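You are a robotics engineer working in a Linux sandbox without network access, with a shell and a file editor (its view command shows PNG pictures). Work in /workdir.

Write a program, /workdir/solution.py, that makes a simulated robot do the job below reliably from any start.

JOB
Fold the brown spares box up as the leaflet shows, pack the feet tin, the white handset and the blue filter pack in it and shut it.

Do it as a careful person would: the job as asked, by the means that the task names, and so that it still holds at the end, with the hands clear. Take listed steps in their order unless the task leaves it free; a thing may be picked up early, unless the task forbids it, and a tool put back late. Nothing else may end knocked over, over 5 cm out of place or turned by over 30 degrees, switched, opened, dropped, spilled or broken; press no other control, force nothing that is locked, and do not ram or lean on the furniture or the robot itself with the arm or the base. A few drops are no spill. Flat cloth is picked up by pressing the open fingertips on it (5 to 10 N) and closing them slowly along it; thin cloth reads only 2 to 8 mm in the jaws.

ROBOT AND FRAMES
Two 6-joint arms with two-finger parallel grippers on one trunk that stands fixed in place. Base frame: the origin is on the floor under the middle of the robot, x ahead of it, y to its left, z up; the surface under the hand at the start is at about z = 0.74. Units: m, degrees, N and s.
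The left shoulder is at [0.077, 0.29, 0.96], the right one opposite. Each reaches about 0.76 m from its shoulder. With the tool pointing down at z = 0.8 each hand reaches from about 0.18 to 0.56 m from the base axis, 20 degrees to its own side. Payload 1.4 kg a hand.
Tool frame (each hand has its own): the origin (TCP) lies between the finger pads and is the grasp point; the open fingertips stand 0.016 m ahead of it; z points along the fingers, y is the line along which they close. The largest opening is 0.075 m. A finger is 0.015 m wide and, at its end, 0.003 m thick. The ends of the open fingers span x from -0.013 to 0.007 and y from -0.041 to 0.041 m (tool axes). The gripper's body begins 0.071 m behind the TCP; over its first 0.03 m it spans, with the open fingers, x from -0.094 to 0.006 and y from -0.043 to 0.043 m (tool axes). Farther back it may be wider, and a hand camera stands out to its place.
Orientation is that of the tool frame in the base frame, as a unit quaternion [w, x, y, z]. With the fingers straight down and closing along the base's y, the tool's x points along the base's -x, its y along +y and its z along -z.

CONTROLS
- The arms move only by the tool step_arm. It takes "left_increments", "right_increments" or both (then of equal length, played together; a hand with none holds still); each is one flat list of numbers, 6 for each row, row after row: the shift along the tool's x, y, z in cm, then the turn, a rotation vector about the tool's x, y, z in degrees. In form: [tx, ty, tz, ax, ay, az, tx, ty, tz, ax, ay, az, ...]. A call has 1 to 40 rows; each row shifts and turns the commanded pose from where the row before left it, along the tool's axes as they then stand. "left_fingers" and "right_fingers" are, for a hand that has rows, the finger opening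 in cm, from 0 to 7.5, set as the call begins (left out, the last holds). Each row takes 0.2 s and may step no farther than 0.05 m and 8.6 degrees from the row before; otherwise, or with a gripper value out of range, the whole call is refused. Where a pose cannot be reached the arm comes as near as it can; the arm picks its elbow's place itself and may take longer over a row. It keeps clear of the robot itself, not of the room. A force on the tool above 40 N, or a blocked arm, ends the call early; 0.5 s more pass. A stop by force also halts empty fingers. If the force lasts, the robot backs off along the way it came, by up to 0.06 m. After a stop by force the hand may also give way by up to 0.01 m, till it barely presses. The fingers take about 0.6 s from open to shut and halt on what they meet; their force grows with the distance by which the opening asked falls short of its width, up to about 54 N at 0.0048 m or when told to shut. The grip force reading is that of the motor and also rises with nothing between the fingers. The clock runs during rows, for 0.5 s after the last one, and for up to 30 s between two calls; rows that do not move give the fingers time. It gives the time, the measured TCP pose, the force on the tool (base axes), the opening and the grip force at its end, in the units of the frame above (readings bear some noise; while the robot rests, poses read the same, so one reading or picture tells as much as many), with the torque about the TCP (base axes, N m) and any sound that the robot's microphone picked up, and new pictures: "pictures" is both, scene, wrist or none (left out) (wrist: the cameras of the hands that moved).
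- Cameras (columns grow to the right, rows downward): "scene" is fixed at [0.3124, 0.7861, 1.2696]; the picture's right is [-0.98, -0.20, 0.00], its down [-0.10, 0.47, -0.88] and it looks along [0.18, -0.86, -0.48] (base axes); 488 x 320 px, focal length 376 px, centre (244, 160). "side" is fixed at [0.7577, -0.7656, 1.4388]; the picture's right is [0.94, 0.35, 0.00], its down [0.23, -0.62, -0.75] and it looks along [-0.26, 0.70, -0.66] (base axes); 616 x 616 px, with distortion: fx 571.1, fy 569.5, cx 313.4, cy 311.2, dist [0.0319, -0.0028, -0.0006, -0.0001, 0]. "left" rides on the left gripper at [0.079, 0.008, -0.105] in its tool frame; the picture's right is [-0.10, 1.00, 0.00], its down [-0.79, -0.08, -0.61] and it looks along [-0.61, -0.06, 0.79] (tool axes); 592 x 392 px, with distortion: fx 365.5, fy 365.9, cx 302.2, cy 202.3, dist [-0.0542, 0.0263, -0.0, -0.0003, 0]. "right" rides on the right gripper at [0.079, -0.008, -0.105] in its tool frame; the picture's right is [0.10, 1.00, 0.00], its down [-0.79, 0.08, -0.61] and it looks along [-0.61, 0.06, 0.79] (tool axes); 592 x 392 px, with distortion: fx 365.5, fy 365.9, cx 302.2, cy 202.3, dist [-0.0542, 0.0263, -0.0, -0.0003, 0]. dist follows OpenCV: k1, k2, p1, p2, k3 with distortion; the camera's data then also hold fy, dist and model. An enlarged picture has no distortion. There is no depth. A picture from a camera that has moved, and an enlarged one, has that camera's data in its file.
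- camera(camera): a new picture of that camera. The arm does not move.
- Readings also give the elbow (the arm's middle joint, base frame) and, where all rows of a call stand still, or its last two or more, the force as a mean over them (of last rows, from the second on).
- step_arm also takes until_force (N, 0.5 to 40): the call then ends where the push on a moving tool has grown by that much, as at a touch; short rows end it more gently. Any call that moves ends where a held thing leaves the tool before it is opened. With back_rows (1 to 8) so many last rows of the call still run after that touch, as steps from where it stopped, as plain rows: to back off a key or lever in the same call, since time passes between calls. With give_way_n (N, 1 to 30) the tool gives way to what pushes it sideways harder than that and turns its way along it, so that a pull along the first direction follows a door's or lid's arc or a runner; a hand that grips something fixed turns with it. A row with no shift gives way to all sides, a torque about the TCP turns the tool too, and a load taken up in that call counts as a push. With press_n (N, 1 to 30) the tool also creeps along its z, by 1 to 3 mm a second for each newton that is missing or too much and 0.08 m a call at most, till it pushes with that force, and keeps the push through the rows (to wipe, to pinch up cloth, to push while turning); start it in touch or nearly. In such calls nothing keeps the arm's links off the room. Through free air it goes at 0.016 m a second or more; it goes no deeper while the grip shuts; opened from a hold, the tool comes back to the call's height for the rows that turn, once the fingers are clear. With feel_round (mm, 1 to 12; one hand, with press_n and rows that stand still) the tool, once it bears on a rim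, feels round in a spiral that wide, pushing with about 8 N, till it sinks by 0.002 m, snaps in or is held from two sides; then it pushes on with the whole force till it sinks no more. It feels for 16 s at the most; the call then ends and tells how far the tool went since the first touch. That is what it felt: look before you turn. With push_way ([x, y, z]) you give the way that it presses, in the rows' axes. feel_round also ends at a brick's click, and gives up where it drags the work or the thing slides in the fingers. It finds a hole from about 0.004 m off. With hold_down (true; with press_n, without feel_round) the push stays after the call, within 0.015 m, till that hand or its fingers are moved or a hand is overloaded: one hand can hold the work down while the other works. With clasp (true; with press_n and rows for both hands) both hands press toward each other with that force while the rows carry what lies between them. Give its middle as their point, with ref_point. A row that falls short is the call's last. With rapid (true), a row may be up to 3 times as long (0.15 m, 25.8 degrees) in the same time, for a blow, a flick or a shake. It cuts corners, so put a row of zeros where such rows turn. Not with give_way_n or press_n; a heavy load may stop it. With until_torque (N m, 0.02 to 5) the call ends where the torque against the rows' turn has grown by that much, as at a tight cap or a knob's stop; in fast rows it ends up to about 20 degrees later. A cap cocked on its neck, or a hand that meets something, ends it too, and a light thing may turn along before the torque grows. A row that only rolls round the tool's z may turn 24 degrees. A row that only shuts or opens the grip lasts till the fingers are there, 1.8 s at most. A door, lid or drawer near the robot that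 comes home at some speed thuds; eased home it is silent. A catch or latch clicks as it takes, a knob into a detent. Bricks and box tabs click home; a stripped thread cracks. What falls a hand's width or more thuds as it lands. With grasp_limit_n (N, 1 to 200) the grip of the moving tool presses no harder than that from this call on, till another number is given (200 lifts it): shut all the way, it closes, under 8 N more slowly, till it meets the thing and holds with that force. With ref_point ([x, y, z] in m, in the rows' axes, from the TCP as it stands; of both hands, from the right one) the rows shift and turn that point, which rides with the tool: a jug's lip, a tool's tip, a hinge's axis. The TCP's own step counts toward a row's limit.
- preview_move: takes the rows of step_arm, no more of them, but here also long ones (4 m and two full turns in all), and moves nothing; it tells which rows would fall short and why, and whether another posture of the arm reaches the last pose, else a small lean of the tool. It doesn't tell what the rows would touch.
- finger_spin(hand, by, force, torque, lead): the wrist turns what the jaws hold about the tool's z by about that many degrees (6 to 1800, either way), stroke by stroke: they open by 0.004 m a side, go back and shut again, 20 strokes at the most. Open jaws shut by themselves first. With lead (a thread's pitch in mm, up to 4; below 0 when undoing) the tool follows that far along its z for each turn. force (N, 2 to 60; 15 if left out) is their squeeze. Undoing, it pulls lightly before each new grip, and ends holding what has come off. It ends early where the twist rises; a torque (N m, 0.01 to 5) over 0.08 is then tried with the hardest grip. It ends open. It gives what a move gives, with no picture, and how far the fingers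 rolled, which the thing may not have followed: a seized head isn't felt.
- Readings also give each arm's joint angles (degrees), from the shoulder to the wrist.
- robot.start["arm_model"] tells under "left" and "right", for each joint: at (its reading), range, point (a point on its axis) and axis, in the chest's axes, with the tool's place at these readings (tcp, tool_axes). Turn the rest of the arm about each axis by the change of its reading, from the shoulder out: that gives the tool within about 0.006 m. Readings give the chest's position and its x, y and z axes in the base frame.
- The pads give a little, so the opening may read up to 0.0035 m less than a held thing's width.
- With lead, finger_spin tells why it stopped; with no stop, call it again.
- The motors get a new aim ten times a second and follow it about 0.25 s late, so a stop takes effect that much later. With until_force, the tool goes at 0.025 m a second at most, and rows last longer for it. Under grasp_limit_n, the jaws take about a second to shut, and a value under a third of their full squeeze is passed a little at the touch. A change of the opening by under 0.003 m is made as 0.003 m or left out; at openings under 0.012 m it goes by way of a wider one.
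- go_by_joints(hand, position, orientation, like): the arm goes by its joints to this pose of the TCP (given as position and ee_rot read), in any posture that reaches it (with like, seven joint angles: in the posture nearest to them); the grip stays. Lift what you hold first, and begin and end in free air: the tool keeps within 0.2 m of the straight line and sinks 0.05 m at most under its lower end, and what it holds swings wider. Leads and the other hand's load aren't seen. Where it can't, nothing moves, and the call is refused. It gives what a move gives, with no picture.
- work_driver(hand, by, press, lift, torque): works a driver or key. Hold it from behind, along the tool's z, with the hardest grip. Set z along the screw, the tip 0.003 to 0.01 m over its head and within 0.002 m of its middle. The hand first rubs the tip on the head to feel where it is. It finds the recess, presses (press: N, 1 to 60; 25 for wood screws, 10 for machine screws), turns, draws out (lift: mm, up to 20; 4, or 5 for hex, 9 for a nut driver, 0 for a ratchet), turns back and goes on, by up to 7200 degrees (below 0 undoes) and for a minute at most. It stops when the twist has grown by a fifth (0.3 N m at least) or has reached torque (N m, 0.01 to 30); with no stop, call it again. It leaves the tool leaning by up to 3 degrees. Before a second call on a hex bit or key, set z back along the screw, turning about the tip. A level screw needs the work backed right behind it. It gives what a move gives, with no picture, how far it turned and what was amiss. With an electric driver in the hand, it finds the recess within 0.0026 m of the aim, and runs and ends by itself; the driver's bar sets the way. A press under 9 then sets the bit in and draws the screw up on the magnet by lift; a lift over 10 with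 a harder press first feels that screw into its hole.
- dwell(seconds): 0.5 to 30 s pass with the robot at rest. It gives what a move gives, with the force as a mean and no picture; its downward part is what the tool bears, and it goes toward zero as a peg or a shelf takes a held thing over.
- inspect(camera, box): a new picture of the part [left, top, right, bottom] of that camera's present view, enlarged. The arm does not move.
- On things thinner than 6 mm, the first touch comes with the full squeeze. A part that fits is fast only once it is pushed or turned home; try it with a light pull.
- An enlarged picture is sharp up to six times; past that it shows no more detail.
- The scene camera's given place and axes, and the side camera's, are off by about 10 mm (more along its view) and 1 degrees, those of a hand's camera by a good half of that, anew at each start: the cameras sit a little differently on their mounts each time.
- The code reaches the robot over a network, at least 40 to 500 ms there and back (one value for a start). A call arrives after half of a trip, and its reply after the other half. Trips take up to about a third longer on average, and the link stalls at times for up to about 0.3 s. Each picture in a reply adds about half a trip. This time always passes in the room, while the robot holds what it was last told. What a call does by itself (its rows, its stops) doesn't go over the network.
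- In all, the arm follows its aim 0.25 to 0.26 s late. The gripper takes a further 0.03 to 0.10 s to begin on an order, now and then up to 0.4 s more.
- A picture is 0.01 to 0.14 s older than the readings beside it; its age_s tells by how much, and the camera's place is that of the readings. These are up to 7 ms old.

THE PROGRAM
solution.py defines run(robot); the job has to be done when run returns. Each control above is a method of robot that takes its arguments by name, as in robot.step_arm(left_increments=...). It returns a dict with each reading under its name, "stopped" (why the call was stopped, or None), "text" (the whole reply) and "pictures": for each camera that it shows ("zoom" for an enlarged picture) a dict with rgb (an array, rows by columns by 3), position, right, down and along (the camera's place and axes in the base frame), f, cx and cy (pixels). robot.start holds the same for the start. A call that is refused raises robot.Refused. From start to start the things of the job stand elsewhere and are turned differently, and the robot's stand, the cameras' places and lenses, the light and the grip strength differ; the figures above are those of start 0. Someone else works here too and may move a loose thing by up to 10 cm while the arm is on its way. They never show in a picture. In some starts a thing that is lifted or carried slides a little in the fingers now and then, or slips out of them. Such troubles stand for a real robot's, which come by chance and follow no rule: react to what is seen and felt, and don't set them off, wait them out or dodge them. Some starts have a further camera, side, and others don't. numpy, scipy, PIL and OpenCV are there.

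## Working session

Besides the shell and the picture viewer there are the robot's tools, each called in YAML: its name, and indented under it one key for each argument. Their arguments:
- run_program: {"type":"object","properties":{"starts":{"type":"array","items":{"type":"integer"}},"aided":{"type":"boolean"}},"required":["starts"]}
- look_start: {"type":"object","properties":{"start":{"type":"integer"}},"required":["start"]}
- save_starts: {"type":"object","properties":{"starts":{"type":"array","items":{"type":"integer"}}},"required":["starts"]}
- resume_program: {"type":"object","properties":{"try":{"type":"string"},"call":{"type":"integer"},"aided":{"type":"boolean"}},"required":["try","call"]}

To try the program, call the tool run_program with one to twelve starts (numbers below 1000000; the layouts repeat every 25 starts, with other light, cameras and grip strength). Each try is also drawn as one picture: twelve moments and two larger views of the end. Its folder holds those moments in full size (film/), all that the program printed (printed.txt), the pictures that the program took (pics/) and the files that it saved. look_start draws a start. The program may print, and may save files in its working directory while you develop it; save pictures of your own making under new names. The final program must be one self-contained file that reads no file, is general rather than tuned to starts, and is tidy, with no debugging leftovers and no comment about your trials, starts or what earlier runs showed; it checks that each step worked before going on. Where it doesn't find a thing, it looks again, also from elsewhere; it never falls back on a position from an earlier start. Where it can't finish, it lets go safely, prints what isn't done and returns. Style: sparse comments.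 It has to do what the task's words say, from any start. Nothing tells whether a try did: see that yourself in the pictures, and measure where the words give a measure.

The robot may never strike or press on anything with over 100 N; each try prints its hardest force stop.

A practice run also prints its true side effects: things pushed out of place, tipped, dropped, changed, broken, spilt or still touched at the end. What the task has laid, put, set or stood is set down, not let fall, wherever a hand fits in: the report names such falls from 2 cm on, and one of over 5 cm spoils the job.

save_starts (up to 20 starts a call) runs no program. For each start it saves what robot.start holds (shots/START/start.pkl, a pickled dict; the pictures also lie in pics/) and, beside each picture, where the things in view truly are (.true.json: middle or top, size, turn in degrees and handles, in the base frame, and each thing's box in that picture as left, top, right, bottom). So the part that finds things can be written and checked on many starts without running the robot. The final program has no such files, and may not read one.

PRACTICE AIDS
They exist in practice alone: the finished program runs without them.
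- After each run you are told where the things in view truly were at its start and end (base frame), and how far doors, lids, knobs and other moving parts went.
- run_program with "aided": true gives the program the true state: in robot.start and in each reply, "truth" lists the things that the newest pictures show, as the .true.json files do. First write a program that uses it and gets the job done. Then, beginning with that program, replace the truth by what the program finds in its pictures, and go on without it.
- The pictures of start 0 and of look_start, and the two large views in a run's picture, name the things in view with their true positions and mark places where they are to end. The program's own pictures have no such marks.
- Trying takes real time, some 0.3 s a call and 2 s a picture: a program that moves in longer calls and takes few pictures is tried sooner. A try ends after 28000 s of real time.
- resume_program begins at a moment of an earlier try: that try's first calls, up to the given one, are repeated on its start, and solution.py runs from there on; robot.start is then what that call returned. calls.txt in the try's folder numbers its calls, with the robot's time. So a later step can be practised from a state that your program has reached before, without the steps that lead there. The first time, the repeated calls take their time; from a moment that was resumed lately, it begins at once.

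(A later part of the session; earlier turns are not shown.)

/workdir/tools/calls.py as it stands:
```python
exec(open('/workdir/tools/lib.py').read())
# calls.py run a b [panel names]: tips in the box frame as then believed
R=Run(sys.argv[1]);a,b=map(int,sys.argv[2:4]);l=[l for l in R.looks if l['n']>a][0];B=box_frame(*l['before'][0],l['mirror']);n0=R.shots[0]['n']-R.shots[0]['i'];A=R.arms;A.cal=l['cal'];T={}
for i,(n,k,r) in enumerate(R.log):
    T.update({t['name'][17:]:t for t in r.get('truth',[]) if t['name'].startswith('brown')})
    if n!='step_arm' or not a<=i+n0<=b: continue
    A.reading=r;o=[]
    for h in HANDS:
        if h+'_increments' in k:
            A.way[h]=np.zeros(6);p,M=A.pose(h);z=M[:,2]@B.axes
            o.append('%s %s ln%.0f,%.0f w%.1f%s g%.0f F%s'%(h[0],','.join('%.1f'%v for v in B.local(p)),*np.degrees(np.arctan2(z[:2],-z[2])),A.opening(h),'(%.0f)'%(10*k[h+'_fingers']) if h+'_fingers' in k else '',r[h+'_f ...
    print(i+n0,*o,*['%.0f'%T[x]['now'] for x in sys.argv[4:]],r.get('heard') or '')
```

run_program:
  starts: [0,2,8,10,19,20,6,9,21,16]
  aided: true

```text
start 0: the program ran to its end; ended at 243 s after 138 calls; force stops 0; side effects: none; picture: runs/058_start0/film.png
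truly, at the start (base frame, m): brown spares box middle [0.451, -0.047, 0.742], turned -158.0 degrees; feet tin middle [0.399, 0.304, 0.752], turned -49.0 degrees; brown spares box inside top [0.451, -0.048, 0.744], turned -158.0 degrees; white handset middle [0.643, 0.059, 0.748], turned 117.0 degrees; blue filter pack middle [0.663, -0.431, 0.75], turned -158.0 degrees; brown spares box right back ear middle [0.39, -0.188, 0.742], turned to -0.0 degrees (shut 90.0, open 0.0); brown spares box inner wall middle [0.391, 0.102, 0.742], turned to -0.0 degrees (shut 90.0, open 0.0); brown spares box right side middle [0.349, -0.088, 0.742], turned to 0.1 degrees (shut 90.0, open 0.0); brown spares box wall top middle [0.4, 0.079, 0.742], turned to -0.0 degrees (shut 90.0, open 0.0); brown spares box right front ear middle [0.308, 0.016, 0.742], turned to 0.0 degrees (shut 90.0, open 0.0); brown spares box front wall middle [0.41, 0.055, 0.742], turned to -0.0 degrees (shut 90.0, open 0.0); brown spares box right lid wing middle [0.44, -0.285, 0.742], turned to 0.0 degrees (shut 90.0, open 0.0); brown spares box back wall middle [0.492, -0.148, 0.742], turned to 0.0 degrees (shut 90.0, open 0.0); brown spares box left front ear middle [0.51, 0.098, 0.743], turned to -0.0 degrees (shut 90.0, open 0.0); brown spares box lid middle [0.531, -0.245, 0.742], turned to -0.0 degrees (shut 90.0, open 0.0); brown spares box left back ear middle [0.592, -0.107, 0.743], turned to -0.0 degrees (shut 90.0, open 0.0)
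truly, at the end (base frame, m): brown spares box middle [0.386, 0.071, 0.742], turned -175.0 degrees; feet tin middle [0.399, 0.304, 0.752], turned -49.0 degrees; brown spares box inside top [0.386, 0.069, 0.743], turned -175.0 degrees; white handset middle [0.556, 0.306, 0.748], turned 103.0 degrees; blue filter pack middle [0.522, -0.387, 0.75], turned -137.0 degrees; brown spares box left front ear middle [0.485, 0.191, 0.742], turned to 0.1 degrees (shut 90.0, open 0.0); brown spares box inner wall middle [0.372, 0.231, 0.742], turned to -0.0 degrees (shut 90.0, open 0.0); brown spares box wall top middle [0.374, 0.205, 0.742], turned to 0.0 degrees (shut 90.0, open 0.0); brown spares box front wall middle [0.377, 0.179, 0.742], turned to 0.1 degrees (shut 90.0, open 0.0); brown spares box lid flap middle [0.414, -0.241, 0.742], turned to 0.1 degrees (shut 90.0, open 0.0); folded orange t-shirt middle [0.432, -0.509, 0.771], turned -89.0 degrees; folded orange t-shirt middle [0.43, -0.506, 0.75], turned -91.0 degrees; brown spares box left side middle [0.495, 0.08, 0.742], turned to 0.1 degrees (shut 90.0, open 0.0); brown spares box right lid wing middle [0.306, -0.154, 0.742], turned to 0.1 degrees (shut 90.0, open 0.0); brown spares box lid middle [0.405, -0.142, 0.741], turned to 0.0 degrees (shut 90.0, open 0.0); brown spares box right front ear middle [0.268, 0.172, 0.742], turned to 0.1 degrees (shut 90.0, open 0.0)
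truly, parts that move: brown spares box right back ear turns from 90 (shut) to 0 (open) degrees: -0 at the start, -0 to -0 on the way, 0 at the end; brown spares box inner wall turns from 90 (shut) to 0 (open) degrees: -0 at the start, -0 to -0 on the way, -0 at the end; brown spares box right side turns from 90 (shut) to 0 (open) degrees: 0.1 at the start, 0.1 to 0.1 on the way, 0.1 at the end; brown spares box wall top turns from 90 (shut) to 0 (open) degrees: -0 at the start, -0 to -0 on the way, 0 at the end; brown spares box right front ear turns from 90 (shut) to 0 (open) degrees: 0 at the start, 0 to 0.1 on the way, 0.1 at the end; brown spares box front wall turns from 90 (shut) to 0 (open) degrees: -0 at the start, -0 to 0.2 on the way, 0.1 at the end; brown spares box right lid wing turns from 90 (shut) to 0 (open) degrees: 0 at the start, 0 to 0.1 on the way, 0.1 at the end; brown spares box back wall turns from 90 (shut) to 0 (open) degrees: 0 at the start, 0 to 0.9 on the way, -0 at the end

start 2: the program ran to its end; ended at 144 s after 81 calls; force stops 0; side effects: ft tee was pushed out of place; sb box is still touched; ft tee is still touched; picture: runs/058_start2/film.png
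truly, at the start (base frame, m): brown spares box middle [0.486, -0.096, 0.743], turned -153.0 degrees; feet tin middle [0.347, 0.265, 0.752], turned -26.0 degrees; brown spares box inside top [0.487, -0.098, 0.744], turned -153.0 degrees; white handset middle [0.562, 0.229, 0.748], turned -47.0 degrees; blue filter pack middle [0.683, -0.515, 0.75], turned -149.0 degrees; brown spares box right side middle [0.389, -0.146, 0.742], turned to 0.1 degrees (shut 90.0, open 0.0); brown spares box right back ear middle [0.438, -0.243, 0.742], turned to -0.0 degrees (shut 90.0, open 0.0); brown spares box inner wall middle [0.413, 0.047, 0.742], turned to -0.0 degrees (shut 90.0, open 0.0); brown spares box right front ear middle [0.338, -0.046, 0.742], turned to 0.1 degrees (shut 90.0, open 0.0); brown spares box wall top middle [0.424, 0.024, 0.743], turned to -0.0 degrees (shut 90.0, open 0.0); brown spares box front wall middle [0.436, 0.001, 0.743], turned to -0.0 degrees (shut 90.0, open 0.0); brown spares box back wall middle [0.536, -0.194, 0.743], turned to 0.0 degrees (shut 90.0, open 0.0); brown spares box right lid wing middle [0.496, -0.334, 0.742], turned to -0.0 degrees (shut 90.0, open 0.0); brown spares box left front ear middle [0.532, 0.053, 0.744], turned to -0.0 degrees (shut 90.0, open 0.0); brown spares box lid middle [0.583, -0.286, 0.743], turned to -0.3 degrees (shut 90.0, open 0.0); brown spares box left side middle [0.583, -0.047, 0.744], turned to 0.0 degrees (shut 90.0, open 0.0)
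truly, at the end (base frame, m): brown spares box middle [0.5, -0.095, 0.741], turned -147.0 degrees; feet tin middle [0.347, 0.265, 0.752], turned -26.0 degrees; brown spares box inside top [0.501, -0.096, 0.743], turned -147.0 degrees; white handset middle [0.562, 0.229, 0.748], turned -47.0 degrees; blue filter pack middle [0.683, -0.515, 0.75], turned -149.0 degrees; orange t-shirt middle [0.767, -0.148, 0.767], its own corners (two of the hem, then the upper outer ends) [[0.69, -0.167, 0.748], [0.74, -0.155, 0.741], [0.784, -0.262, 0.741], [0.674, -0.077, 0.741]], the middle of its top edge [0.83, -0.19, 0.743], 21% lying open; brown spares box front wall middle [0.44, -0.003, 0.742], turned to 0.4 degrees (shut 90.0, open 0.0); brown spares box left lid wing middle [0.701, -0.222, 0.743], turned to 1.4 degrees (shut 90.0, open 0.0); brown spares box left back ear middle [0.65, -0.126, 0.743], turned to -0.3 degrees (shut 90.0, open 0.0); brown spares box wall top middle [0.426, 0.019, 0.742], turned to 0.0 degrees (shut 90.0, open 0.0); brown spares box right side middle [0.408, -0.154, 0.742], turned to 0.4 degrees (shut 90.0, open 0.0); brown spares box inner wall middle [0.412, 0.04, 0.742], turned to 0.0 degrees (shut 90.0, open 0.0); brown spares box left side middle [0.591, -0.035, 0.743], turned to 4.1 degrees (shut 90.0, open 0.0); brown spares box right front ear middle [0.348, -0.06, 0.742], turned to 0.4 degrees (shut 90.0, open 0.0); brown spares box left front ear middle [0.53, 0.058, 0.743], turned to 0.3 degrees (shut 90.0, open 0.0); brown spares box back wall middle [0.56, -0.186, 0.742], turned to 0.5 degrees (shut 90.0, open 0.0)
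truly, parts that move: brown spares box right side turns from 90 (shut) to 0 (open) degrees: 0.1 at the start, 0.1 to 0.4 on the way, 0.4 at the end; brown spares box right back ear turns from 90 (shut) to 0 (open) degrees: -0 at the start, -0 to -0 on the way, 0 at the end; brown spares box inner wall turns from 90 (shut) to 0 (open) degrees: -0 at the start, -0 to -0 on the way, 0 at the end; brown spares box right front ear turns from 90 (shut) to 0 (open) degrees: 0.1 at the start, 0.1 to 0.4 on the way, 0.4 at the end; brown spares box wall top turns from 90 (shut) to 0 (open) degrees: -0 at the start, -0 to -0 on the way, 0 at the end; brown spares box front wall turns from 90 (shut) to 0 (open) degrees: -0 at the start, -0 to 0.4 on the way, 0.4 at the end; brown spares box back wall turns from 90 (shut) to 0 (open) degrees: 0 at the start, 0 to 3.6 on the way, 0.5 at the end; brown spares box right lid wing turns from 90 (shut) to 0 (open) degrees: -0 at the start, -0 to -0 on the way, 0 at the end

start 8: the program ran to its end; ended at 158 s after 84 calls; force stops 0; side effects: none; picture: runs/058_start8/film.png
truly, at the start (base frame, m): brown spares box middle [0.526, 0.09, 0.741], turned -174.0 degrees; feet tin middle [0.414, 0.321, 0.752], turned 152.0 degrees; brown spares box inside top [0.526, 0.088, 0.743], turned -174.0 degrees; white handset middle [0.571, 0.379, 0.748], turned -115.0 degrees; blue filter pack middle [0.682, -0.334, 0.75], turned -129.0 degrees; brown spares box right front ear middle [0.405, 0.189, 0.741], turned to -0.0 degrees (shut 90.0, open 0.0); brown spares box right side middle [0.417, 0.078, 0.741], turned to 0.0 degrees (shut 90.0, open 0.0); brown spares box right back ear middle [0.429, -0.03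, 0.741], turned to 0.0 degrees (shut 90.0, open 0.0); brown spares box wall top middle [0.511, 0.224, 0.741], turned to 0.0 degrees (shut 90.0, open 0.0); brown spares box inner wall middle [0.508, 0.249, 0.741], turned to 0.0 degrees (shut 90.0, open 0.0); brown spares box front wall middle [0.513, 0.198, 0.741], turned to -0.0 degrees (shut 90.0, open 0.0); brown spares box right lid wing middle [0.451, -0.136, 0.741], turned to 0.0 degrees (shut 90.0, open 0.0); brown spares box back wall middle [0.538, -0.019, 0.741], turned to -0.0 degrees (shut 90.0, open 0.0); brown spares box left front ear middle [0.622, 0.213, 0.741], turned to -0.0 degrees (shut 90.0, open 0.0); brown spares box lid middle [0.549, -0.122, 0.741], turned to -0.0 degrees (shut 90.0, open 0.0); brown spares box left side middle [0.634, 0.102, 0.741], turned to -0.0 degrees (shut 90.0, open 0.0)
truly, at the end (base frame, m): brown spares box middle [0.415, 0.092, 0.742], turned 180.0 degrees; feet tin middle [0.414, 0.321, 0.752], turned 152.0 degrees; brown spares box inside top [0.415, 0.09, 0.743], turned 180.0 degrees; white handset middle [0.571, 0.379, 0.748], turned -115.0 degrees; blue filter pack middle [0.598, -0.238, 0.75], turned -154.0 degrees; brown spares box inner wall middle [0.415, 0.253, 0.742], turned to -0.0 degrees (shut 90.0, open 0.0); brown spares box left front ear middle [0.524, 0.204, 0.742], turned to 0.0 degrees (shut 90.0, open 0.0); brown spares box wall top middle [0.415, 0.227, 0.742], turned to -0.0 degrees (shut 90.0, open 0.0); folded orange t-shirt middle [0.483, -0.408, 0.771], turned -89.0 degrees; brown spares box front wall middle [0.415, 0.201, 0.742], turned to 0.0 degrees (shut 90.0, open 0.0); folded orange t-shirt middle [0.481, -0.405, 0.75], turned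 -91.0 degrees; brown spares box lid flap middle [0.414, -0.221, 0.742], turned to 0.0 degrees (shut 90.0, open 0.0); brown spares box right front ear middle [0.306, 0.204, 0.742], turned to 0.0 degrees (shut 90.0, open 0.0); brown spares box right lid wing middle [0.315, -0.124, 0.742], turned to 0.0 degrees (shut 90.0, open 0.0); brown spares box left side middle [0.524, 0.092, 0.742], turned to 0.0 degrees (shut 90.0, open 0.0); brown spares box lid middle [0.414, -0.121, 0.741], turned to 0.0 degrees (shut 90.0, open 0.0)
truly, parts that move: brown spares box right front ear turns from 90 (shut) to 0 (open) degrees: -0 at the start, -0 to -0 on the way, 0 at the end; brown spares box right side turns from 90 (shut) to 0 (open) degrees: 0 at the start, 0 to 0 on the way, 0 at the end; brown spares box right back ear turns from 90 (shut) to 0 (open) degrees: 0 at the start, 0 to 0.1 on the way, 0.1 at the end; brown spares box wall top turns from 90 (shut) to 0 (open) degrees: 0 at the start, 0 to 0 on the way, -0 at the end; brown spares box inner wall turns from 90 (shut) to 0 (open) degrees: 0 at the start, 0 to 0 on the way, -0 at the end; brown spares box front wall turns from 90 (shut) to 0 (open) degrees: -0 at the start, -0 to -0 on the way, 0 at the end; brown spares box right lid wing turns from 90 (shut) to 0 (open) degrees: 0 at the start, 0 to 0 on the way, 0 at the end; brown spares box back wall turns from 90 (shut) to 0 (open) degrees: -0 at the start, -0 to -0 on the way, -0 at the end

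start 10: the program ran to its end; ended at 161 s after 85 calls; force stops 0; side effects: none; picture: runs/058_start10/film.png
truly, at the start (base frame, m): brown spares box middle [0.336, -0.061, 0.742], turned 8.0 degrees; feet tin middle [0.223, 0.359, 0.752], turned -129.0 degrees; brown spares box inside top [0.336, -0.06, 0.744], turned 8.0 degrees; white handset middle [0.418, 0.329, 0.748], turned 151.0 degrees; blue filter pack middle [0.644, -0.32, 0.75], turned 79.0 degrees; brown spares box left side middle [0.228, -0.076, 0.742], turned to 0.0 degrees (shut 90.0, open 0.0); brown spares box left front ear middle [0.244, -0.187, 0.742], turned to -0.0 degrees (shut 90.0, open 0.0); brown spares box lid flap middle [0.293, 0.248, 0.742], turned to -0.0 degrees (shut 90.0, open 0.0); brown spares box front wall middle [0.351, -0.17, 0.742], turned to -0.0 degrees (shut 90.0, open 0.0); brown spares box lid middle [0.307, 0.15, 0.742], turned to -0.0 degrees (shut 90.0, open 0.0); brown spares box left back ear middle [0.213, 0.031, 0.742], turned to 0.0 degrees (shut 90.0, open 0.0); brown spares box right lid wing middle [0.405, 0.166, 0.743], turned to -0.0 degrees (shut 90.0, open 0.0); brown spares box wall top middle [0.355, -0.195, 0.742], turned to -0.0 degrees (shut 90.0, open 0.0); brown spares box back wall middle [0.321, 0.047, 0.742], turned to -0.0 degrees (shut 90.0, open 0.0); brown spares box inner wall middle [0.358, -0.221, 0.742], turned to -0.0 degrees (shut 90.0, open 0.0); brown spares box left lid wing middle [0.208, 0.139, 0.742], turned to 0.0 degrees (shut 90.0, open 0.0)
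truly, at the end (base frame, m): brown spares box middle [0.31, -0.088, 0.742], turned 4.0 degrees; feet tin middle [0.223, 0.359, 0.752], turned -129.0 degrees; brown spares box inside top [0.31, -0.086, 0.743], turned 4.0 degrees; white handset middle [0.418, 0.329, 0.748], turned 151.0 degrees; blue filter pack middle [0.644, -0.32, 0.75], turned 79.0 degrees; brown spares box lid flap middle [0.287, 0.224, 0.742], turned to 0.0 degrees (shut 90.0, open 0.0); brown spares box right front ear middle [0.427, -0.192, 0.742], turned to -0.0 degrees (shut 90.0, open 0.0); brown spares box right lid wing middle [0.394, 0.135, 0.742], turned to 0.1 degrees (shut 90.0, open 0.0); brown spares box lid middle [0.295, 0.125, 0.741], turned to 0.0 degrees (shut 90.0, open 0.0); leaflet middle [0.632, 0.27, 0.873], turned -96.0 degrees; orange t-shirt middle [0.58, -0.065, 0.771], its own corners (two of the hem, then the upper outer ends) [[0.501, -0.07, 0.742], [0.564, -0.072, 0.741], [0.613, -0.169, 0.741], [0.51, 0.006, 0.741]], the middle of its top edge [0.651, -0.098, 0.743], 20% lying open; brown spares box inner wall middle [0.322, -0.248, 0.742], turned to 0.0 degrees (shut 90.0, open 0.0); brown spares box wall top middle [0.32, -0.223, 0.742], turned to -0.0 degrees (shut 90.0, open 0.0); brown spares box left lid wing middle [0.195, 0.12, 0.742], turned to 0.1 degrees (shut 90.0, open 0.0); folded orange t-shirt middle [0.283, -0.408, 0.771], turned -89.0 degrees; brown spares box front wall middle [0.318, -0.197, 0.742], turned to 0.0 degrees (shut 90.0, open 0.0)
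truly, parts that move: brown spares box left side turns from 90 (shut) to 0 (open) degrees: 0 at the start, 0 to 0 on the way, 0 at the end; brown spares box left front ear turns from 90 (shut) to 0 (open) degrees: -0 at the start, -0 to -0 on the way, 0 at the end; brown spares box lid flap turns from 90 (shut) to 0 (open) degrees: -0 at the start, -0 to -0 on the way, 0 at the end; brown spares box front wall turns from 90 (shut) to 0 (open) degrees: -0 at the start, -0 to 0.2 on the way, 0 at the end; brown spares box lid turns from 90 (shut) to 0 (open) degrees: -0 at the start, -0 to 0.5 on the way, 0 at the end; brown spares box left back ear turns from 90 (shut) to 0 (open) degrees: 0 at the start, 0 to 1.2 on the way, 1.1 at the end; brown spares box right lid wing turns from 90 (shut) to 0 (open) degrees: -0 at the start, -0 to 0.1 on the way, 0.1 at the end; brown spares box wall top turns from 90 (shut) to 0 (open) degrees: -0 at the start, -0 to -0 on the way, -0 at the end

start 19: the program ran to its end; ended at 177 s after 111 calls; force stops 0; side effects: sb box is still touched; ft tee is still touched; picture: runs/058_start19/film.png
truly, at the start (base frame, m): brown spares box middle [0.454, 0.121, 0.741], turned -159.0 degrees; feet tin middle [0.391, 0.432, 0.752], turned 167.0 degrees; brown spares box inside top [0.454, 0.119, 0.743], turned -159.0 degrees; white handset middle [0.526, 0.434, 0.748], turned -26.0 degrees; blue filter pack middle [0.663, -0.268, 0.75], turned 69.0 degrees; brown spares box right back ear middle [0.391, -0.02, 0.741], turned to 0.0 degrees (shut 90.0, open 0.0); brown spares box right front ear middle [0.312, 0.186, 0.741], turned to -0.0 degrees (shut 90.0, open 0.0); brown spares box right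 side middle [0.352, 0.082, 0.741], turned to 0.0 degrees (shut 90.0, open 0.0); brown spares box inner wall middle [0.396, 0.271, 0.741], turned to 0.0 degrees (shut 90.0, open 0.0); brown spares box wall top middle [0.405, 0.247, 0.741], turned to 0.0 degrees (shut 90.0, open 0.0); brown spares box front wall middle [0.414, 0.223, 0.741], turned to -0.0 degrees (shut 90.0, open 0.0); brown spares box right lid wing middle [0.439, -0.117, 0.741], turned to 0.0 degrees (shut 90.0, open 0.0); brown spares box back wall middle [0.493, 0.019, 0.741], turned to -0.0 degrees (shut 90.0, open 0.0); brown spares box left front ear middle [0.515, 0.264, 0.741], turned to -0.0 degrees (shut 90.0, open 0.0); brown spares box lid middle [0.53, -0.078, 0.741], turned to -0.0 degrees (shut 90.0, open 0.0); brown spares box left side middle [0.556, 0.16, 0.741], turned to 0.0 degrees (shut 90.0, open 0.0)
truly, at the end (base frame, m): brown spares box middle [0.462, 0.122, 0.741], turned -151.0 degrees; feet tin middle [0.391, 0.432, 0.752], turned 167.0 degrees; brown spares box inside top [0.462, 0.12, 0.743], turned -151.0 degrees; white handset middle [0.526, 0.434, 0.748], turned -26.0 degrees; blue filter pack middle [0.663, -0.268, 0.75], turned 69.0 degrees; brown spares box left lid wing middle [0.653, -0.019, 0.743], turned to 1.6 degrees (shut 90.0, open 0.0); orange t-shirt middle [0.748, -0.014, 0.77], its own corners (two of the hem, then the upper outer ends) [[0.678, -0.019, 0.741], [0.734, -0.028, 0.742], [0.767, -0.126, 0.741], [0.683, 0.071, 0.741]], the middle of its top edge [0.814, -0.053, 0.743], 20% lying open; brown spares box back wall middle [0.514, 0.026, 0.742], turned to 0.1 degrees (shut 90.0, open 0.0); brown spares box left side middle [0.557, 0.175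, 0.742], turned to 0.1 degrees (shut 90.0, open 0.0); brown spares box right side middle [0.366, 0.069, 0.742], turned to 0.1 degrees (shut 90.0, open 0.0); brown spares box front wall middle [0.409, 0.218, 0.742], turned to 0.2 degrees (shut 90.0, open 0.0); brown spares box left back ear middle [0.61, 0.079, 0.742], turned to 0.1 degrees (shut 90.0, open 0.0); brown spares box lid middle [0.565, -0.065, 0.743], turned to 0.6 degrees (shut 90.0, open 0.0); brown spares box wall top middle [0.396, 0.24, 0.742], turned to 0.0 degrees (shut 90.0, open 0.0); brown spares box lid flap middle [0.613, -0.152, 0.744], turned to 0.1 degrees (shut 90.0, open 0.0); brown spares box right back ear middle [0.419, -0.026, 0.742], turned to 0.1 degrees (shut 90.0, open 0.0)
truly, parts that move: brown spares box right back ear turns from 90 (shut) to 0 (open) degrees: 0 at the start, 0 to 0.1 on the way, 0.1 at the end; brown spares box right front ear turns from 90 (shut) to 0 (open) degrees: -0 at the start, -0 to 0.1 on the way, 0.1 at the end; brown spares box right side turns from 90 (shut) to 0 (open) degrees: 0 at the start, 0 to 0.1 on the way, 0.1 at the end; brown spares box inner wall turns from 90 (shut) to 0 (open) degrees: 0 at the start, 0 to 0 on the way, 0 at the end; brown spares box wall top turns from 90 (shut) to 0 (open) degrees: 0 at the start, 0 to 0 on the way, 0 at the end; brown spares box front wall turns from 90 (shut) to 0 (open) degrees: -0 at the start, -0 to 0.2 on the way, 0.2 at the end; brown spares box right lid wing turns from 90 (shut) to 0 (open) degrees: 0 at the start, 0 to 0 on the way, 0 at the end; brown spares box back wall turns from 90 (shut) to 0 (open) degrees: -0 at the start, -0 to 1.3 on the way, 0.1 at the end

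start 20: the program ran to its end; ended at 171 s after 118 calls; force stops 1, the hardest at 40 N; side effects: sb box is still touched; sb box back is still touched; picture: runs/058_start20/film.png
truly, at the start (base frame, m): brown spares box middle [0.316, -0.091, 0.742], turned 16.0 degrees; feet tin middle [0.254, 0.312, 0.752], turned 23.0 degrees; brown spares box inside top [0.316, -0.089, 0.743], turned 16.0 degrees; white handset middle [0.418, 0.247, 0.748], turned -100.0 degrees; blue filter pack middle [0.63, -0.354, 0.75], turned 41.0 degrees; brown spares box front wall middle [0.346, -0.196, 0.742], turned to -0.0 degrees (shut 90.0, open 0.0); brown spares box wall top middle [0.353, -0.221, 0.742], turned to -0.0 degrees (shut 90.0, open 0.0); brown spares box inner wall middle [0.36, -0.246, 0.742], turned to -0.0 degrees (shut 90.0, open 0.0); brown spares box left front ear middle [0.242, -0.228, 0.742], turned to -0.0 degrees (shut 90.0, open 0.0); brown spares box right front ear middle [0.451, -0.169, 0.743], turned to 2.0 degrees (shut 90.0, open 0.0); brown spares box lid middle [0.258, 0.114, 0.742], turned to 0.0 degrees (shut 90.0, open 0.0); brown spares box left side middle [0.211, -0.121, 0.742], turned to 0.0 degrees (shut 90.0, open 0.0); brown spares box right side middle [0.421, -0.061, 0.742], turned to 0.0 degrees (shut 90.0, open 0.0); brown spares box back wall middle [0.287, 0.014, 0.742], turned to 0.0 degrees (shut 90.0, open 0.0); brown spares box left lid wing middle [0.162, 0.09, 0.741], turned to 0.0 degrees (shut 90.0, open 0.0); brown spares box right lid wing middle [0.353, 0.144, 0.742], turned to -0.0 degrees (shut 90.0, open 0.0)
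truly, at the end (base frame, m): brown spares box middle [0.319, -0.087, 0.742], turned 18.0 degrees; feet tin middle [0.254, 0.312, 0.752], turned 23.0 degrees; brown spares box inside top [0.318, -0.086, 0.743], turned 18.0 degrees; white handset middle [0.418, 0.247, 0.748], turned -100.0 degrees; blue filter pack middle [0.63, -0.354, 0.75], turned 41.0 degrees; brown spares box back wall middle [0.286, 0.017, 0.741], turned to 0.0 degrees (shut 90.0, open 0.0); brown spares box right back ear middle [0.39, 0.049, 0.742], turned to 1.1 degrees (shut 90.0, open 0.0); brown spares box left back ear middle [0.182, -0.017, 0.742], turned to 1.1 degrees (shut 90.0, open 0.0); orange t-shirt middle [0.587, -0.164, 0.77], its own corners (two of the hem, then the upper outer ends) [[0.51, -0.169, 0.742], [0.573, -0.17, 0.741], [0.613, -0.27, 0.741], [0.516, -0.092, 0.741]], the middle of its top edge [0.654, -0.2, 0.744], 20% lying open; brown spares box right front ear middle [0.457, -0.16, 0.743], turned to 1.3 degrees (shut 90.0, open 0.0); brown spares box lid middle [0.254, 0.116, 0.741], turned to -0.0 degrees (shut 90.0, open 0.0); brown spares box right side middle [0.423, -0.054, 0.742], turned to 0.7 degrees (shut 90.0, open 0.0); brown spares box left side middle [0.215, -0.121, 0.742], turned to 0.0 degrees (shut 90.0, open 0.0); brown spares box right lid wing middle [0.348, 0.149, 0.742], turned to 0.0 degrees (shut 90.0, open 0.0); brown spares box left lid wing middle [0.158, 0.088, 0.742], turned to 0.0 degrees (shut 90.0, open 0.0); brown spares box wall top middle [0.36, -0.216, 0.742], turned to -0.0 degrees (shut 90.0, open 0.0)
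truly, parts that move: brown spares box front wall turns from 90 (shut) to 0 (open) degrees: -0 at the start, -0.1 to 0.1 on the way, -0.1 at the end; brown spares box wall top turns from 90 (shut) to 0 (open) degrees: -0 at the start, -0 to -0 on the way, -0 at the end; brown spares box inner wall turns from 90 (shut) to 0 (open) degrees: -0 at the start, -0 to -0 on the way, -0 at the end; brown spares box left front ear turns from 90 (shut) to 0 (open) degrees: -0 at the start, -0 to 0.1 on the way, 0 at the end; brown spares box right front ear turns from 90 (shut) to 0 (open) degrees: 2 at the start, -2.1 to 3.3 on the way, 1.3 at the end; brown spares box lid turns from 90 (shut) to 0 (open) degrees: 0 at the start, 0 to 0 on the way, -0 at the end; brown spares box left side turns from 90 (shut) to 0 (open) degrees: 0 at the start, 0 to 0 on the way, 0 at the end; brown spares box right side turns from 90 (shut) to 0 (open) degrees: 0 at the start, 0 to 2.1 on the way, 0.7 at the end

start 6: the program ran to its end; ended at 139 s after 82 calls; force stops 0; side effects: none; picture: runs/058_start6/film.png
truly, at the start (base frame, m): brown spares box middle [0.431, 0.081, 0.741], turned -167.0 degrees; feet tin middle [0.407, 0.351, 0.752], turned 27.0 degrees; brown spares box inside top [0.432, 0.079, 0.743], turned -167.0 degrees; white handset middle [0.618, 0.263, 0.748], turned -150.0 degrees; blue filter pack middle [0.748, -0.3, 0.75], turned 41.0 degrees; brown spares box right back ear middle [0.349, -0.049, 0.741], turned to 0.0 degrees (shut 90.0, open 0.0); brown spares box right side middle [0.325, 0.057, 0.741], turned to 0.0 degrees (shut 90.0, open 0.0); brown spares box right lid wing middle [0.381, -0.151, 0.741], turned to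 0.0 degrees (shut 90.0, open 0.0); brown spares box back wall middle [0.455, -0.026, 0.741], turned to -0.0 degrees (shut 90.0, open 0.0); brown spares box right front ear middle [0.301, 0.167, 0.741], turned to -0.0 degrees (shut 90.0, open 0.0); brown spares box inner wall middle [0.397, 0.238, 0.741], turned to 0.0 degrees (shut 90.0, open 0.0); brown spares box wall top middle [0.402, 0.213, 0.741], turned to 0.0 degrees (shut 90.0, open 0.0); brown spares box front wall middle [0.408, 0.188, 0.741], turned to -0.0 degrees (shut 90.0, open 0.0); brown spares box lid middle [0.478, -0.127, 0.741], turned to -0.0 degrees (shut 90.0, open 0.0); brown spares box left front ear middle [0.514, 0.214, 0.741], turned to -0.0 degrees (shut 90.0, open 0.0); brown spares box lid flap middle [0.499, -0.224, 0.741], turned to 0.0 degrees (shut 90.0, open 0.0)
truly, at the end (base frame, m): brown spares box middle [0.404, 0.106, 0.742], turned -177.0 degrees; feet tin middle [0.407, 0.351, 0.752], turned 27.0 degrees; brown spares box inside top [0.404, 0.104, 0.743], turned -177.0 degrees; white handset middle [0.618, 0.263, 0.748], turned -150.0 degrees; blue filter pack middle [0.546, -0.307, 0.75], turned 52.0 degrees; brown spares box left front ear middle [0.507, 0.223, 0.742], turned to 0.0 degrees (shut 90.0, open 0.0); brown spares box lid flap middle [0.419, -0.206, 0.742], turned to 0.0 degrees (shut 90.0, open 0.0); brown spares box inner wall middle [0.396, 0.267, 0.742], turned to -0.0 degrees (shut 90.0, open 0.0); brown spares box wall top middle [0.397, 0.241, 0.742], turned to -0.0 degrees (shut 90.0, open 0.0); brown spares box front wall middle [0.399, 0.215, 0.742], turned to 0.0 degrees (shut 90.0, open 0.0); brown spares box left side middle [0.513, 0.111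, 0.742], turned to 0.0 degrees (shut 90.0, open 0.0); folded orange t-shirt middle [0.433, -0.458, 0.771], turned -89.0 degrees; folded orange t-shirt middle [0.431, -0.455, 0.75], turned -91.0 degrees; brown spares box left lid wing middle [0.513, -0.105, 0.742], turned to 0.0 degrees (shut 90.0, open 0.0); brown spares box lid middle [0.414, -0.107, 0.741], turned to 0.0 degrees (shut 90.0, open 0.0); orange t-shirt middle [0.713, -0.121, 0.772], its own corners (two of the hem, then the upper outer ends) [[0.634, -0.126, 0.741], [0.706, -0.117, 0.741], [0.762, -0.219, 0.741], [0.658, -0.044, 0.741]], the middle of its top edge [0.797, -0.143, 0.745], 20% lying open
truly, parts that move: brown spares box right back ear turns from 90 (shut) to 0 (open) degrees: 0 at the start, 0 to 0 on the way, 0 at the end; brown spares box right side turns from 90 (shut) to 0 (open) degrees: 0 at the start, 0 to 0 on the way, 0 at the end; brown spares box right lid wing turns from 90 (shut) to 0 (open) degrees: 0 at the start, 0 to 0 on the way, 0 at the end; brown spares box back wall turns from 90 (shut) to 0 (open) degrees: -0 at the start, -0 to -0 on the way, -0 at the end; brown spares box right front ear turns from 90 (shut) to 0 (open) degrees: -0 at the start, -0 to -0 on the way, 0 at the end; brown spares box inner wall turns from 90 (shut) to 0 (open) degrees: 0 at the start, 0 to 0 on the way, -0 at the end; brown spares box wall top turns from 90 (shut) to 0 (open) degrees: 0 at the start, 0 to 0 on the way, -0 at the end; brown spares box front wall turns from 90 (shut) to 0 (open) degrees: -0 at the start, -0 to -0 on the way, 0 at the end

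start 9: the program ran to its end; ended at 146 s after 88 calls; force stops 0; side effects: none; picture: runs/058_start9/film.png
truly, at the start (base frame, m): brown spares box middle [0.468, 0.132, 0.741], turned -169.0 degrees; feet tin middle [0.587, 0.355, 0.752], turned 19.0 degrees; brown spares box inside top [0.468, 0.13, 0.743], turned -169.0 degrees; white handset middle [0.657, 0.123, 0.748], turned -179.0 degrees; blue filter pack middle [0.747, -0.378, 0.75], turned 108.0 degrees; brown spares box right front ear middle [0.34, 0.221, 0.741], turned to -0.0 degrees (shut 90.0, open 0.0); brown spares box right lid wing middle [0.411, -0.099, 0.741], turned to 0.0 degrees (shut 90.0, open 0.0); brown spares box right side middle [0.361, 0.111, 0.741], turned to 0.0 degrees (shut 90.0, open 0.0); brown spares box front wall middle [0.447, 0.239, 0.741], turned to -0.0 degrees (shut 90.0, open 0.0); brown spares box wall top middle [0.442, 0.265, 0.741], turned to 0.0 degrees (shut 90.0, open 0.0); brown spares box inner wall middle [0.438, 0.29, 0.741], turned to 0.0 degrees (shut 90.0, open 0.0); brown spares box right back ear middle [0.381, 0.005, 0.741], turned to 0.0 degrees (shut 90.0, open 0.0); brown spares box lid middle [0.508, -0.078, 0.741], turned to -0.0 degrees (shut 90.0, open 0.0); brown spares box lid flap middle [0.527, -0.175, 0.741], turned to 0.0 degrees (shut 90.0, open 0.0); brown spares box left front ear middle [0.554, 0.262, 0.741], turned to -0.0 degrees (shut 90.0, open 0.0); brown spares box back wall middle [0.488, 0.025, 0.741], turned to -0.0 degrees (shut 90.0, open 0.0)
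truly, at the end (base frame, m): brown spares box middle [0.468, 0.132, 0.741], turned -169.0 degrees; feet tin middle [0.587, 0.355, 0.752], turned 19.0 degrees; brown spares box inside top [0.468, 0.13, 0.743], turned -169.0 degrees; white handset middle [0.623, 0.222, 0.748], turned 172.0 degrees; blue filter pack middle [0.573, -0.23, 0.75], turned 96.0 degrees; brown spares box left front ear middle [0.554, 0.262, 0.741], turned to -0.0 degrees (shut 90.0, open 0.0); brown spares box left side middle [0.575, 0.152, 0.741], turned to 0.0 degrees (shut 90.0, open 0.0); brown spares box front wall middle [0.447, 0.239, 0.741], turned to -0.0 degrees (shut 90.0, open 0.0); brown spares box wall top middle [0.442, 0.265, 0.741], turned to 0.0 degrees (shut 90.0, open 0.0); brown spares box inner wall middle [0.438, 0.29, 0.741], turned to 0.0 degrees (shut 90.0, open 0.0); folded orange t-shirt middle [0.483, -0.408, 0.771], turned -89.0 degrees; brown spares box left back ear middle [0.595, 0.046, 0.741], turned to 0.0 degrees (shut 90.0, open 0.0); folded orange t-shirt middle [0.481, -0.405, 0.75], turned -91.0 degrees; brown spares box right front ear middle [0.34, 0.221, 0.741], turned to -0.0 degrees (shut 90.0, open 0.0); brown spares box back wall middle [0.488, 0.025, 0.741], turned to -0.0 degrees (shut 90.0, open 0.0); brown spares box right side middle [0.361, 0.111, 0.741], turned to 0.0 degrees (shut 90.0, open 0.0)
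truly, parts that move: brown spares box right front ear turns from 90 (shut) to 0 (open) degrees: -0 at the start, -0 to -0 on the way, -0 at the end; brown spares box right lid wing turns from 90 (shut) to 0 (open) degrees: 0 at the start, 0 to 0 on the way, 0 at the end; brown spares box right side turns from 90 (shut) to 0 (open) degrees: 0 at the start, 0 to 0 on the way, 0 at the end; brown spares box front wall turns from 90 (shut) to 0 (open) degrees: -0 at the start, -0 to -0 on the way, -0 at the end; brown spares box wall top turns from 90 (shut) to 0 (open) degrees: 0 at the start, 0 to 0 on the way, 0 at the end; brown spares box inner wall turns from 90 (shut) to 0 (open) degrees: 0 at the start, 0 to 0 on the way, 0 at the end; brown spares box right back ear turns from 90 (shut) to 0 (open) degrees: 0 at the start, 0 to 0 on the way, 0 at the end; brown spares box lid turns from 90 (shut) to 0 (open) degrees: -0 at the start, -0 to -0 on the way, -0 at the end

start 21: the program ran to its end; ended at 100 s after 52 calls; force stops 0; side effects: none; picture: runs/058_start21/film.png
truly, at the start (base frame, m): brown spares box middle [0.415, 0.247, 0.741], turned 172.0 degrees; feet tin middle [0.342, 0.509, 0.752], turned 56.0 degrees; brown spares box inside top [0.415, 0.245, 0.743], turned 172.0 degrees; white handset middle [0.505, 0.494, 0.748], turned 107.0 degrees; blue filter pack middle [0.751, -0.213, 0.75], turned -173.0 degrees; brown spares box right lid wing middle [0.286, 0.047, 0.741], turned to 0.0 degrees (shut 90.0, open 0.0); brown spares box right front ear middle [0.324, 0.373, 0.741], turned to -0.0 degrees (shut 90.0, open 0.0); brown spares box right side middle [0.307, 0.263, 0.741], turned to 0.0 degrees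 (shut 90.0, open 0.0); brown spares box lid middle [0.384, 0.036, 0.741], turned to -0.0 degrees (shut 90.0, open 0.0); brown spares box right back ear middle [0.292, 0.155, 0.741], turned to 0.0 degrees (shut 90.0, open 0.0); brown spares box lid flap middle [0.37, -0.063, 0.741], turned to 0.0 degrees (shut 90.0, open 0.0); brown spares box front wall middle [0.431, 0.355, 0.741], turned to -0.0 degrees (shut 90.0, open 0.0); brown spares box wall top middle [0.435, 0.38, 0.741], turned to 0.0 degrees (shut 90.0, open 0.0); brown spares box inner wall middle [0.439, 0.405, 0.741], turned to 0.0 degrees (shut 90.0, open 0.0); brown spares box back wall middle [0.399, 0.138, 0.741], turned to -0.0 degrees (shut 90.0, open 0.0); brown spares box left lid wing middle [0.482, 0.018, 0.741], turned to 0.0 degrees (shut 90.0, open 0.0)
truly, at the end (base frame, m): brown spares box middle [0.415, 0.247, 0.741], turned 172.0 degrees; feet tin middle [0.342, 0.509, 0.752], turned 56.0 degrees; brown spares box inside top [0.415, 0.245, 0.743], turned 172.0 degrees; white handset middle [0.505, 0.494, 0.748], turned 107.0 degrees; blue filter pack middle [0.524, -0.154, 0.75], turned -175.0 degrees; brown spares box inner wall middle [0.439, 0.405, 0.741], turned to 0.0 degrees (shut 90.0, open 0.0); brown spares box wall top middle [0.435, 0.38, 0.741], turned to 0.0 degrees (shut 90.0, open 0.0); brown spares box front wall middle [0.431, 0.355, 0.741], turned to -0.0 degrees (shut 90.0, open 0.0); folded orange t-shirt middle [0.433, -0.308, 0.771], turned -89.0 degrees; brown spares box left front ear middle [0.54, 0.341, 0.741], turned to -0.0 degrees (shut 90.0, open 0.0); folded orange t-shirt middle [0.431, -0.305, 0.75], turned -91.0 degrees; brown spares box right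 front ear middle [0.324, 0.373, 0.741], turned to -0.0 degrees (shut 90.0, open 0.0); brown spares box left side middle [0.523, 0.231, 0.741], turned to 0.0 degrees (shut 90.0, open 0.0); brown spares box right side middle [0.307, 0.263, 0.741], turned to 0.0 degrees (shut 90.0, open 0.0); leaflet middle [0.792, 0.349, 0.873], turned -86.0 degrees; brown spares box lid flap middle [0.37, -0.063, 0.741], turned to 0.0 degrees (shut 90.0, open 0.0)
truly, parts that move: brown spares box right lid wing turns from 90 (shut) to 0 (open) degrees: 0 at the start, 0 to 0 on the way, 0 at the end; brown spares box right front ear turns from 90 (shut) to 0 (open) degrees: -0 at the start, -0 to -0 on the way, -0 at the end; brown spares box right side turns from 90 (shut) to 0 (open) degrees: 0 at the start, 0 to 0 on the way, 0 at the end; brown spares box lid turns from 90 (shut) to 0 (open) degrees: -0 at the start, -0 to -0 on the way, -0 at the end; brown spares box right back ear turns from 90 (shut) to 0 (open) degrees: 0 at the start, 0 to 0 on the way, 0 at the end; brown spares box lid flap turns from 90 (shut) to 0 (open) degrees: 0 at the start, 0 to 0 on the way, 0 at the end; brown spares box front wall turns from 90 (shut) to 0 (open) degrees: -0 at the start, -0 to -0 on the way, -0 at the end; brown spares box wall top turns from 90 (shut) to 0 (open) degrees: 0 at the start, 0 to 0 on the way, 0 at the end

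start 16: the program ran to its end; ended at 130 s after 68 calls; force stops 0; side effects: none; picture: runs/058_start16/film.png
truly, at the start (base frame, m): brown spares box middle [0.479, 0.176, 0.741], turned -169.0 degrees; feet tin middle [0.449, 0.451, 0.752], turned 146.0 degrees; brown spares box inside top [0.479, 0.174, 0.743], turned -169.0 degrees; white handset middle [0.7, 0.175, 0.748], turned 42.0 degrees; blue filter pack middle [0.681, -0.163, 0.75], turned -136.0 degrees; brown spares box right front ear middle [0.351, 0.265, 0.741], turned to -0.0 degrees (shut 90.0, open 0.0); brown spares box right side middle [0.372, 0.155, 0.741], turned to 0.0 degrees (shut 90.0, open 0.0); brown spares box right back ear middle [0.393, 0.049, 0.741], turned to 0.0 degrees (shut 90.0, open 0.0); brown spares box right lid wing middle [0.423, -0.055, 0.741], turned to 0.0 degrees (shut 90.0, open 0.0); brown spares box front wall middle [0.458, 0.283, 0.741], turned to -0.0 degrees (shut 90.0, open 0.0); brown spares box wall top middle [0.453, 0.309, 0.741], turned to 0.0 degrees (shut 90.0, open 0.0); brown spares box inner wall middle [0.448, 0.334, 0.741], turned to 0.0 degrees (shut 90.0, open 0.0); brown spares box back wall middle [0.5, 0.069, 0.741], turned to -0.0 degrees (shut 90.0, open 0.0); brown spares box lid middle [0.52, -0.033, 0.741], turned to -0.0 degrees (shut 90.0, open 0.0); brown spares box left front ear middle [0.565, 0.307, 0.741], turned to -0.0 degrees (shut 90.0, open 0.0); brown spares box left side middle [0.586, 0.197, 0.741], turned to 0.0 degrees (shut 90.0, open 0.0)
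truly, at the end (base frame, m): brown spares box middle [0.479, 0.176, 0.741], turned -169.0 degrees; feet tin middle [0.449, 0.451, 0.752], turned 146.0 degrees; brown spares box inside top [0.479, 0.174, 0.743], turned -169.0 degrees; white handset middle [0.581, 0.424, 0.748], turned 35.0 degrees; blue filter pack middle [0.579, -0.215, 0.75], turned -123.0 degrees; brown spares box inner wall middle [0.448, 0.334, 0.741], turned to 0.0 degrees (shut 90.0, open 0.0); brown spares box left front ear middle [0.565, 0.307, 0.741], turned to -0.0 degrees (shut 90.0, open 0.0); brown spares box wall top middle [0.453, 0.309, 0.741], turned to 0.0 degrees (shut 90.0, open 0.0); brown spares box front wall middle [0.458, 0.283, 0.741], turned to -0.0 degrees (shut 90.0, open 0.0); folded orange t-shirt middle [0.483, -0.358, 0.771], turned -89.0 degrees; folded orange t-shirt middle [0.481, -0.355, 0.75], turned -91.0 degrees; brown spares box right front ear middle [0.351, 0.265, 0.741], turned to -0.0 degrees (shut 90.0, open 0.0); brown spares box left side middle [0.586, 0.197, 0.741], turned to 0.0 degrees (shut 90.0, open 0.0); brown spares box right side middle [0.372, 0.155, 0.741], turned to 0.0 degrees (shut 90.0, open 0.0); brown spares box left back ear middle [0.607, 0.09, 0.741], turned to 0.0 degrees (shut 90.0, open 0.0); brown spares box lid flap middle [0.539, -0.131, 0.741], turned to 0.0 degrees (shut 90.0, open 0.0)
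truly, parts that move: brown spares box right front ear turns from 90 (shut) to 0 (open) degrees: -0 at the start, -0 to -0 on the way, -0 at the end; brown spares box right side turns from 90 (shut) to 0 (open) degrees: 0 at the start, 0 to 0 on the way, 0 at the end; brown spares box right back ear turns from 90 (shut) to 0 (open) degrees: 0 at the start, 0 to 0 on the way, 0 at the end; brown spares box right lid wing turns from 90 (shut) to 0 (open) degrees: 0 at the start, 0 to 0 on the way, 0 at the end; brown spares box front wall turns from 90 (shut) to 0 (open) degrees: -0 at the start, -0 to -0 on the way, -0 at the end; brown spares box wall top turns from 90 (shut) to 0 (open) degrees: 0 at the start, 0 to 0 on the way, 0 at the end; brown spares box inner wall turns from 90 (shut) to 0 (open) degrees: 0 at the start, 0 to 0 on the way, 0 at the end; brown spares box back wall turns from 90 (shut) to 0 (open) degrees: -0 at the start, -0 to -0 on the way, -0 at the end
```

```bash
cd /workdir; for s in 0 2 8 10 19 20 9 16; do echo "-- $s"; cut -c1-150 runs/058_start$s/out.txt | tail -n +3; done; export OMP_NUM_THREADS=1; python3 tools/calls.py 058.2 30 81 | cut -c1-70 | grep -v "w7[45]" ; python3 tools/calls.py 058.19 40 111 | cut -c1-70 | grep " r " | grep -v "w7[45]"
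```

```text
-- 0
28 lift_hem 631,-173 by 57,10 > at=465,-46,-65.8   
62 slide 425,-16,-71.5 > at=431,-22,-68.9   
== free 80 9min
80 slide 398,84,-90.0 > at=395,71,-84.5   
== placed 94 10min

  plan carry right lean=40 tilt=6 0 0 along=-5 180 room=-25123
100 fetch >   pack=573,-370,112!534,-386,-47 
118 pack=539,-387,134
  plan carry left lean=40 tilt=6 0 0 along=-5 180 room=-17151
120 fetch >   hand=563,308,-166 
end 06:05 06:16 138 cpu 23 at=396,71,-85.0 wF=1
-- 2
28 lift_hem 628,-152 by 70,-7 > at=496,-98,-57.8   
FAILED REAL TIME LIMIT
end 06:05 06:22 81 cpu 13 at=498,-98,-57.3 sF=4 wF=1
-- 8
28 slide 482,66,-89.0 > at=483,71,-86.4   
== free 46 3min
46 slide 398,100,-90.0 > at=410,98,-89.6   
== placed 60 3min

  plan carry right lean=-40 tilt=-6 0 180 along=5 0 room=-25028
64 fetch > at=410,98,-89.7  pack=598,-231,117 
end 06:05 06:09 84 cpu 17 at=411,98,-89.9
-- 10
28 lift_hem 460,-77 by 51,4 > at=328,-69,96.9   
61 slide 298,-99,91.1 > at=302,-95,93.2   
== free 79 9min
== placed 79 9min

end 06:05 06:14 85 cpu 16 at=302,-95,93.2 eNb=1 sF=1 eFb=1
-- 19
28 lift_hem 610,-29 by 59,15 > at=445,119,-64.8   
59 lift_hem 637,-11 by 49,1 > at=449,119,-61.8  ORAN+11+3 
  plan lift_hem right heading=24 lean=48 room=-9
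   STOP [('lift_hem', 1306)] +111  the arm was blocked; the commanded pose is now the 
FAILED REAL TIME LIMIT
end 06:05 06:22 111 cpu 16 at=449,119,-61.3 lid=1 wF=2
-- 20
28 lift_hem 466,-173 by 53,9 > at=319,-88,108.7  ORAN+10+4 
   STOP [('lift_hem', 1305)] +78  the force on the tool passed its limit at 40 N (the
60 lift_hem 481,-158 by 48,1 > at=317,-88,107.7   
FAILED REAL TIME LIMIT
end 06:05 06:21 118 cpu 18 at=317,-88,107.4 eNb=1 sF=1 eFf=1 eFb=1
-- 9
== free 28 1min
  plan carry right lean=-40 tilt=-6 0 180 along=5 0 room=-25050
32 fetch > at=457,127,-79.7  pack=559,-235,6 
  plan carry left lean=40 tilt=6 0 0 along=-5 180 room=-17242
52 fetch >   hand=655,175,-98 
  plan carry left lean=40 tilt=6 0 0 along=-5 180 room=-17242
70 fetch > at=457,128,-79.7  hand=613,214,-99 
end 06:05 06:08 88 cpu 18 at=457,126,-80.0
-- 16
== free 28 1min
  plan carry right lean=-40 tilt=-6 0 180 along=5 0 room=-25153
30 fetch > at=473,181,-78.7  pack=603,-190,135!577,-209,-32 
46 pack=575,-209,147
  plan carry left lean=-40 tilt=-6 0 180 along=5 0 room=-17110
50 fetch > at=472,181,-78.7  hand=574,431,126 
end 06:05 06:08 68 cpu 18 at=472,182,-78.4
30 l 7.5,-40.3,97.3 ln-4,16 w0.0(0) g40 F2,-6,-0 
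32 l 6.0,-37.3,11.6 ln-4,16 w0.0 g40 F1,1,1 
34 l 4.8,-34.0,2.8 ln-5,16 w0.0 g40 F-0,-1,1 
36 l 4.4,-38.1,-2.2 ln-5,16 w0.0 g40 F1,-2,18 
38 r -97.9,108.1,87.2 ln-37,20 w45.0(45) g0 F3,0,-0 
40 r -101.6,108.2,17.0 ln-37,20 w45.0 g0 F-1,1,0 
42 r -107.5,109.8,4.1 ln-39,21 w45.0 g0 F1,-1,8 
44 r -104.9,120.5,4.1 ln-38,24 w4.0(0) g33 F2,-0,9 
46 r -136.5,127.0,6.1 ln-31,15 w3.7 g32 F10,-5,4 
48 r -153.0,144.4,17.6 ln-35,18 w45.3(45) g0 F4,-2,1 
50 r -137.3,133.6,100.4 ln-37,20 w45.3 g0 F-5,1,-0 
51 r -102.0,205.8,105.6 ln-37,21 w45.3 g0 F-5,2,0 
52 l -5.4,-29.8,2.7 ln-5,18 w0.0 g40 F1,-2,2 
53 l -5.0,-35.2,97.5 ln-6,19 w0.0 g40 F0,-1,-1 
65 l 7.7,-51.9,88.5 ln-0,7 w0.0(0) g38 F3,-4,-0 
67 l -1.7,-29.3,25.0 ln-1,10 w0.0 g38 F-0,0,0 
69 l 0.4,-30.9,1.9 ln-1,9 w0.0 g37 F0,0,2 
71 l -0.4,-34.1,-2.4 ln-1,9 w0.0 g38 F0,-2,19 
73 r -121.5,166.8,88.1 ln-45,7 w45.0(45) g0 F4,-1,0 
75 r -122.9,167.2,16.7 ln-46,7 w45.0 g0 F-1,1,0 
77 r -125.8,167.6,3.9 ln-47,7 w45.0 g0 F2,0,8 
79 r -129.8,160.0,3.9 ln-48,5 w4.7(0) g32 F1,-0,8 
81 r -186.7,160.1,16.8 ln-44,6 w4.3 g31 F5,-1,2 
40 r -102.9,193.3,16.3 ln-44,2 w45.0 g0 F-1,0,1 
42 r -104.0,192.8,-0.1 ln-45,2 w45.0 g0 F4,-1,12 
44 r -106.4,193.7,0.3 ln-46,3 w4.3(0) g29 F2,0,8 
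46 r -143.9,193.3,6.1 ln-40,1 w4.3 g28 F11,-1,1 
48 r -153.2,202.6,13.9 ln-42,1 w44.6(45) g0 F6,-0,1 
50 r -139.6,201.1,98.0 ln-44,3 w44.6 g0 F-6,-1,-1 
71 r -132.4,186.0,85.6 ln-46,-2 w44.6(45) g0 F5,-0,-0 
73 r -135.2,184.4,17.2 ln-47,-2 w44.6 g0 F1,1,1 
75 r -139.4,185.7,-0.1 ln-49,-2 w44.6 g0 F-1,1,6 
77 r -139.9,186.1,-0.4 ln-49,-1 w4.3(0) g34 F0,1,7 
79 r -166.5,186.2,9.7 ln-44,-5 w4.3 g34 F9,-1,1 
81 r -171.4,201.4,10.2 ln-45,-4 w44.6(45) g0 F4,-0,0 
83 r -160.2,197.3,99.6 ln-46,-2 w44.6 g0 F-6,-1,-0 
103 r -139.2,183.3,87.2 ln-47,-5 w44.6(45) g0 F5,1,1 
105 r -140.4,183.2,16.1 ln-47,-5 w44.6 g0 F-0,0,2 
107 r -145.9,181.6,0.0 ln-49,-4 w44.6 g0 F-0,0,6 
109 r -145.9,181.8,-0.1 ln-49,-4 w3.7(0) g34 F1,0,8 
111 r -225.9,205.9,92.4 ln-59,-8 w3.7 g34 F8,-0,4 
```

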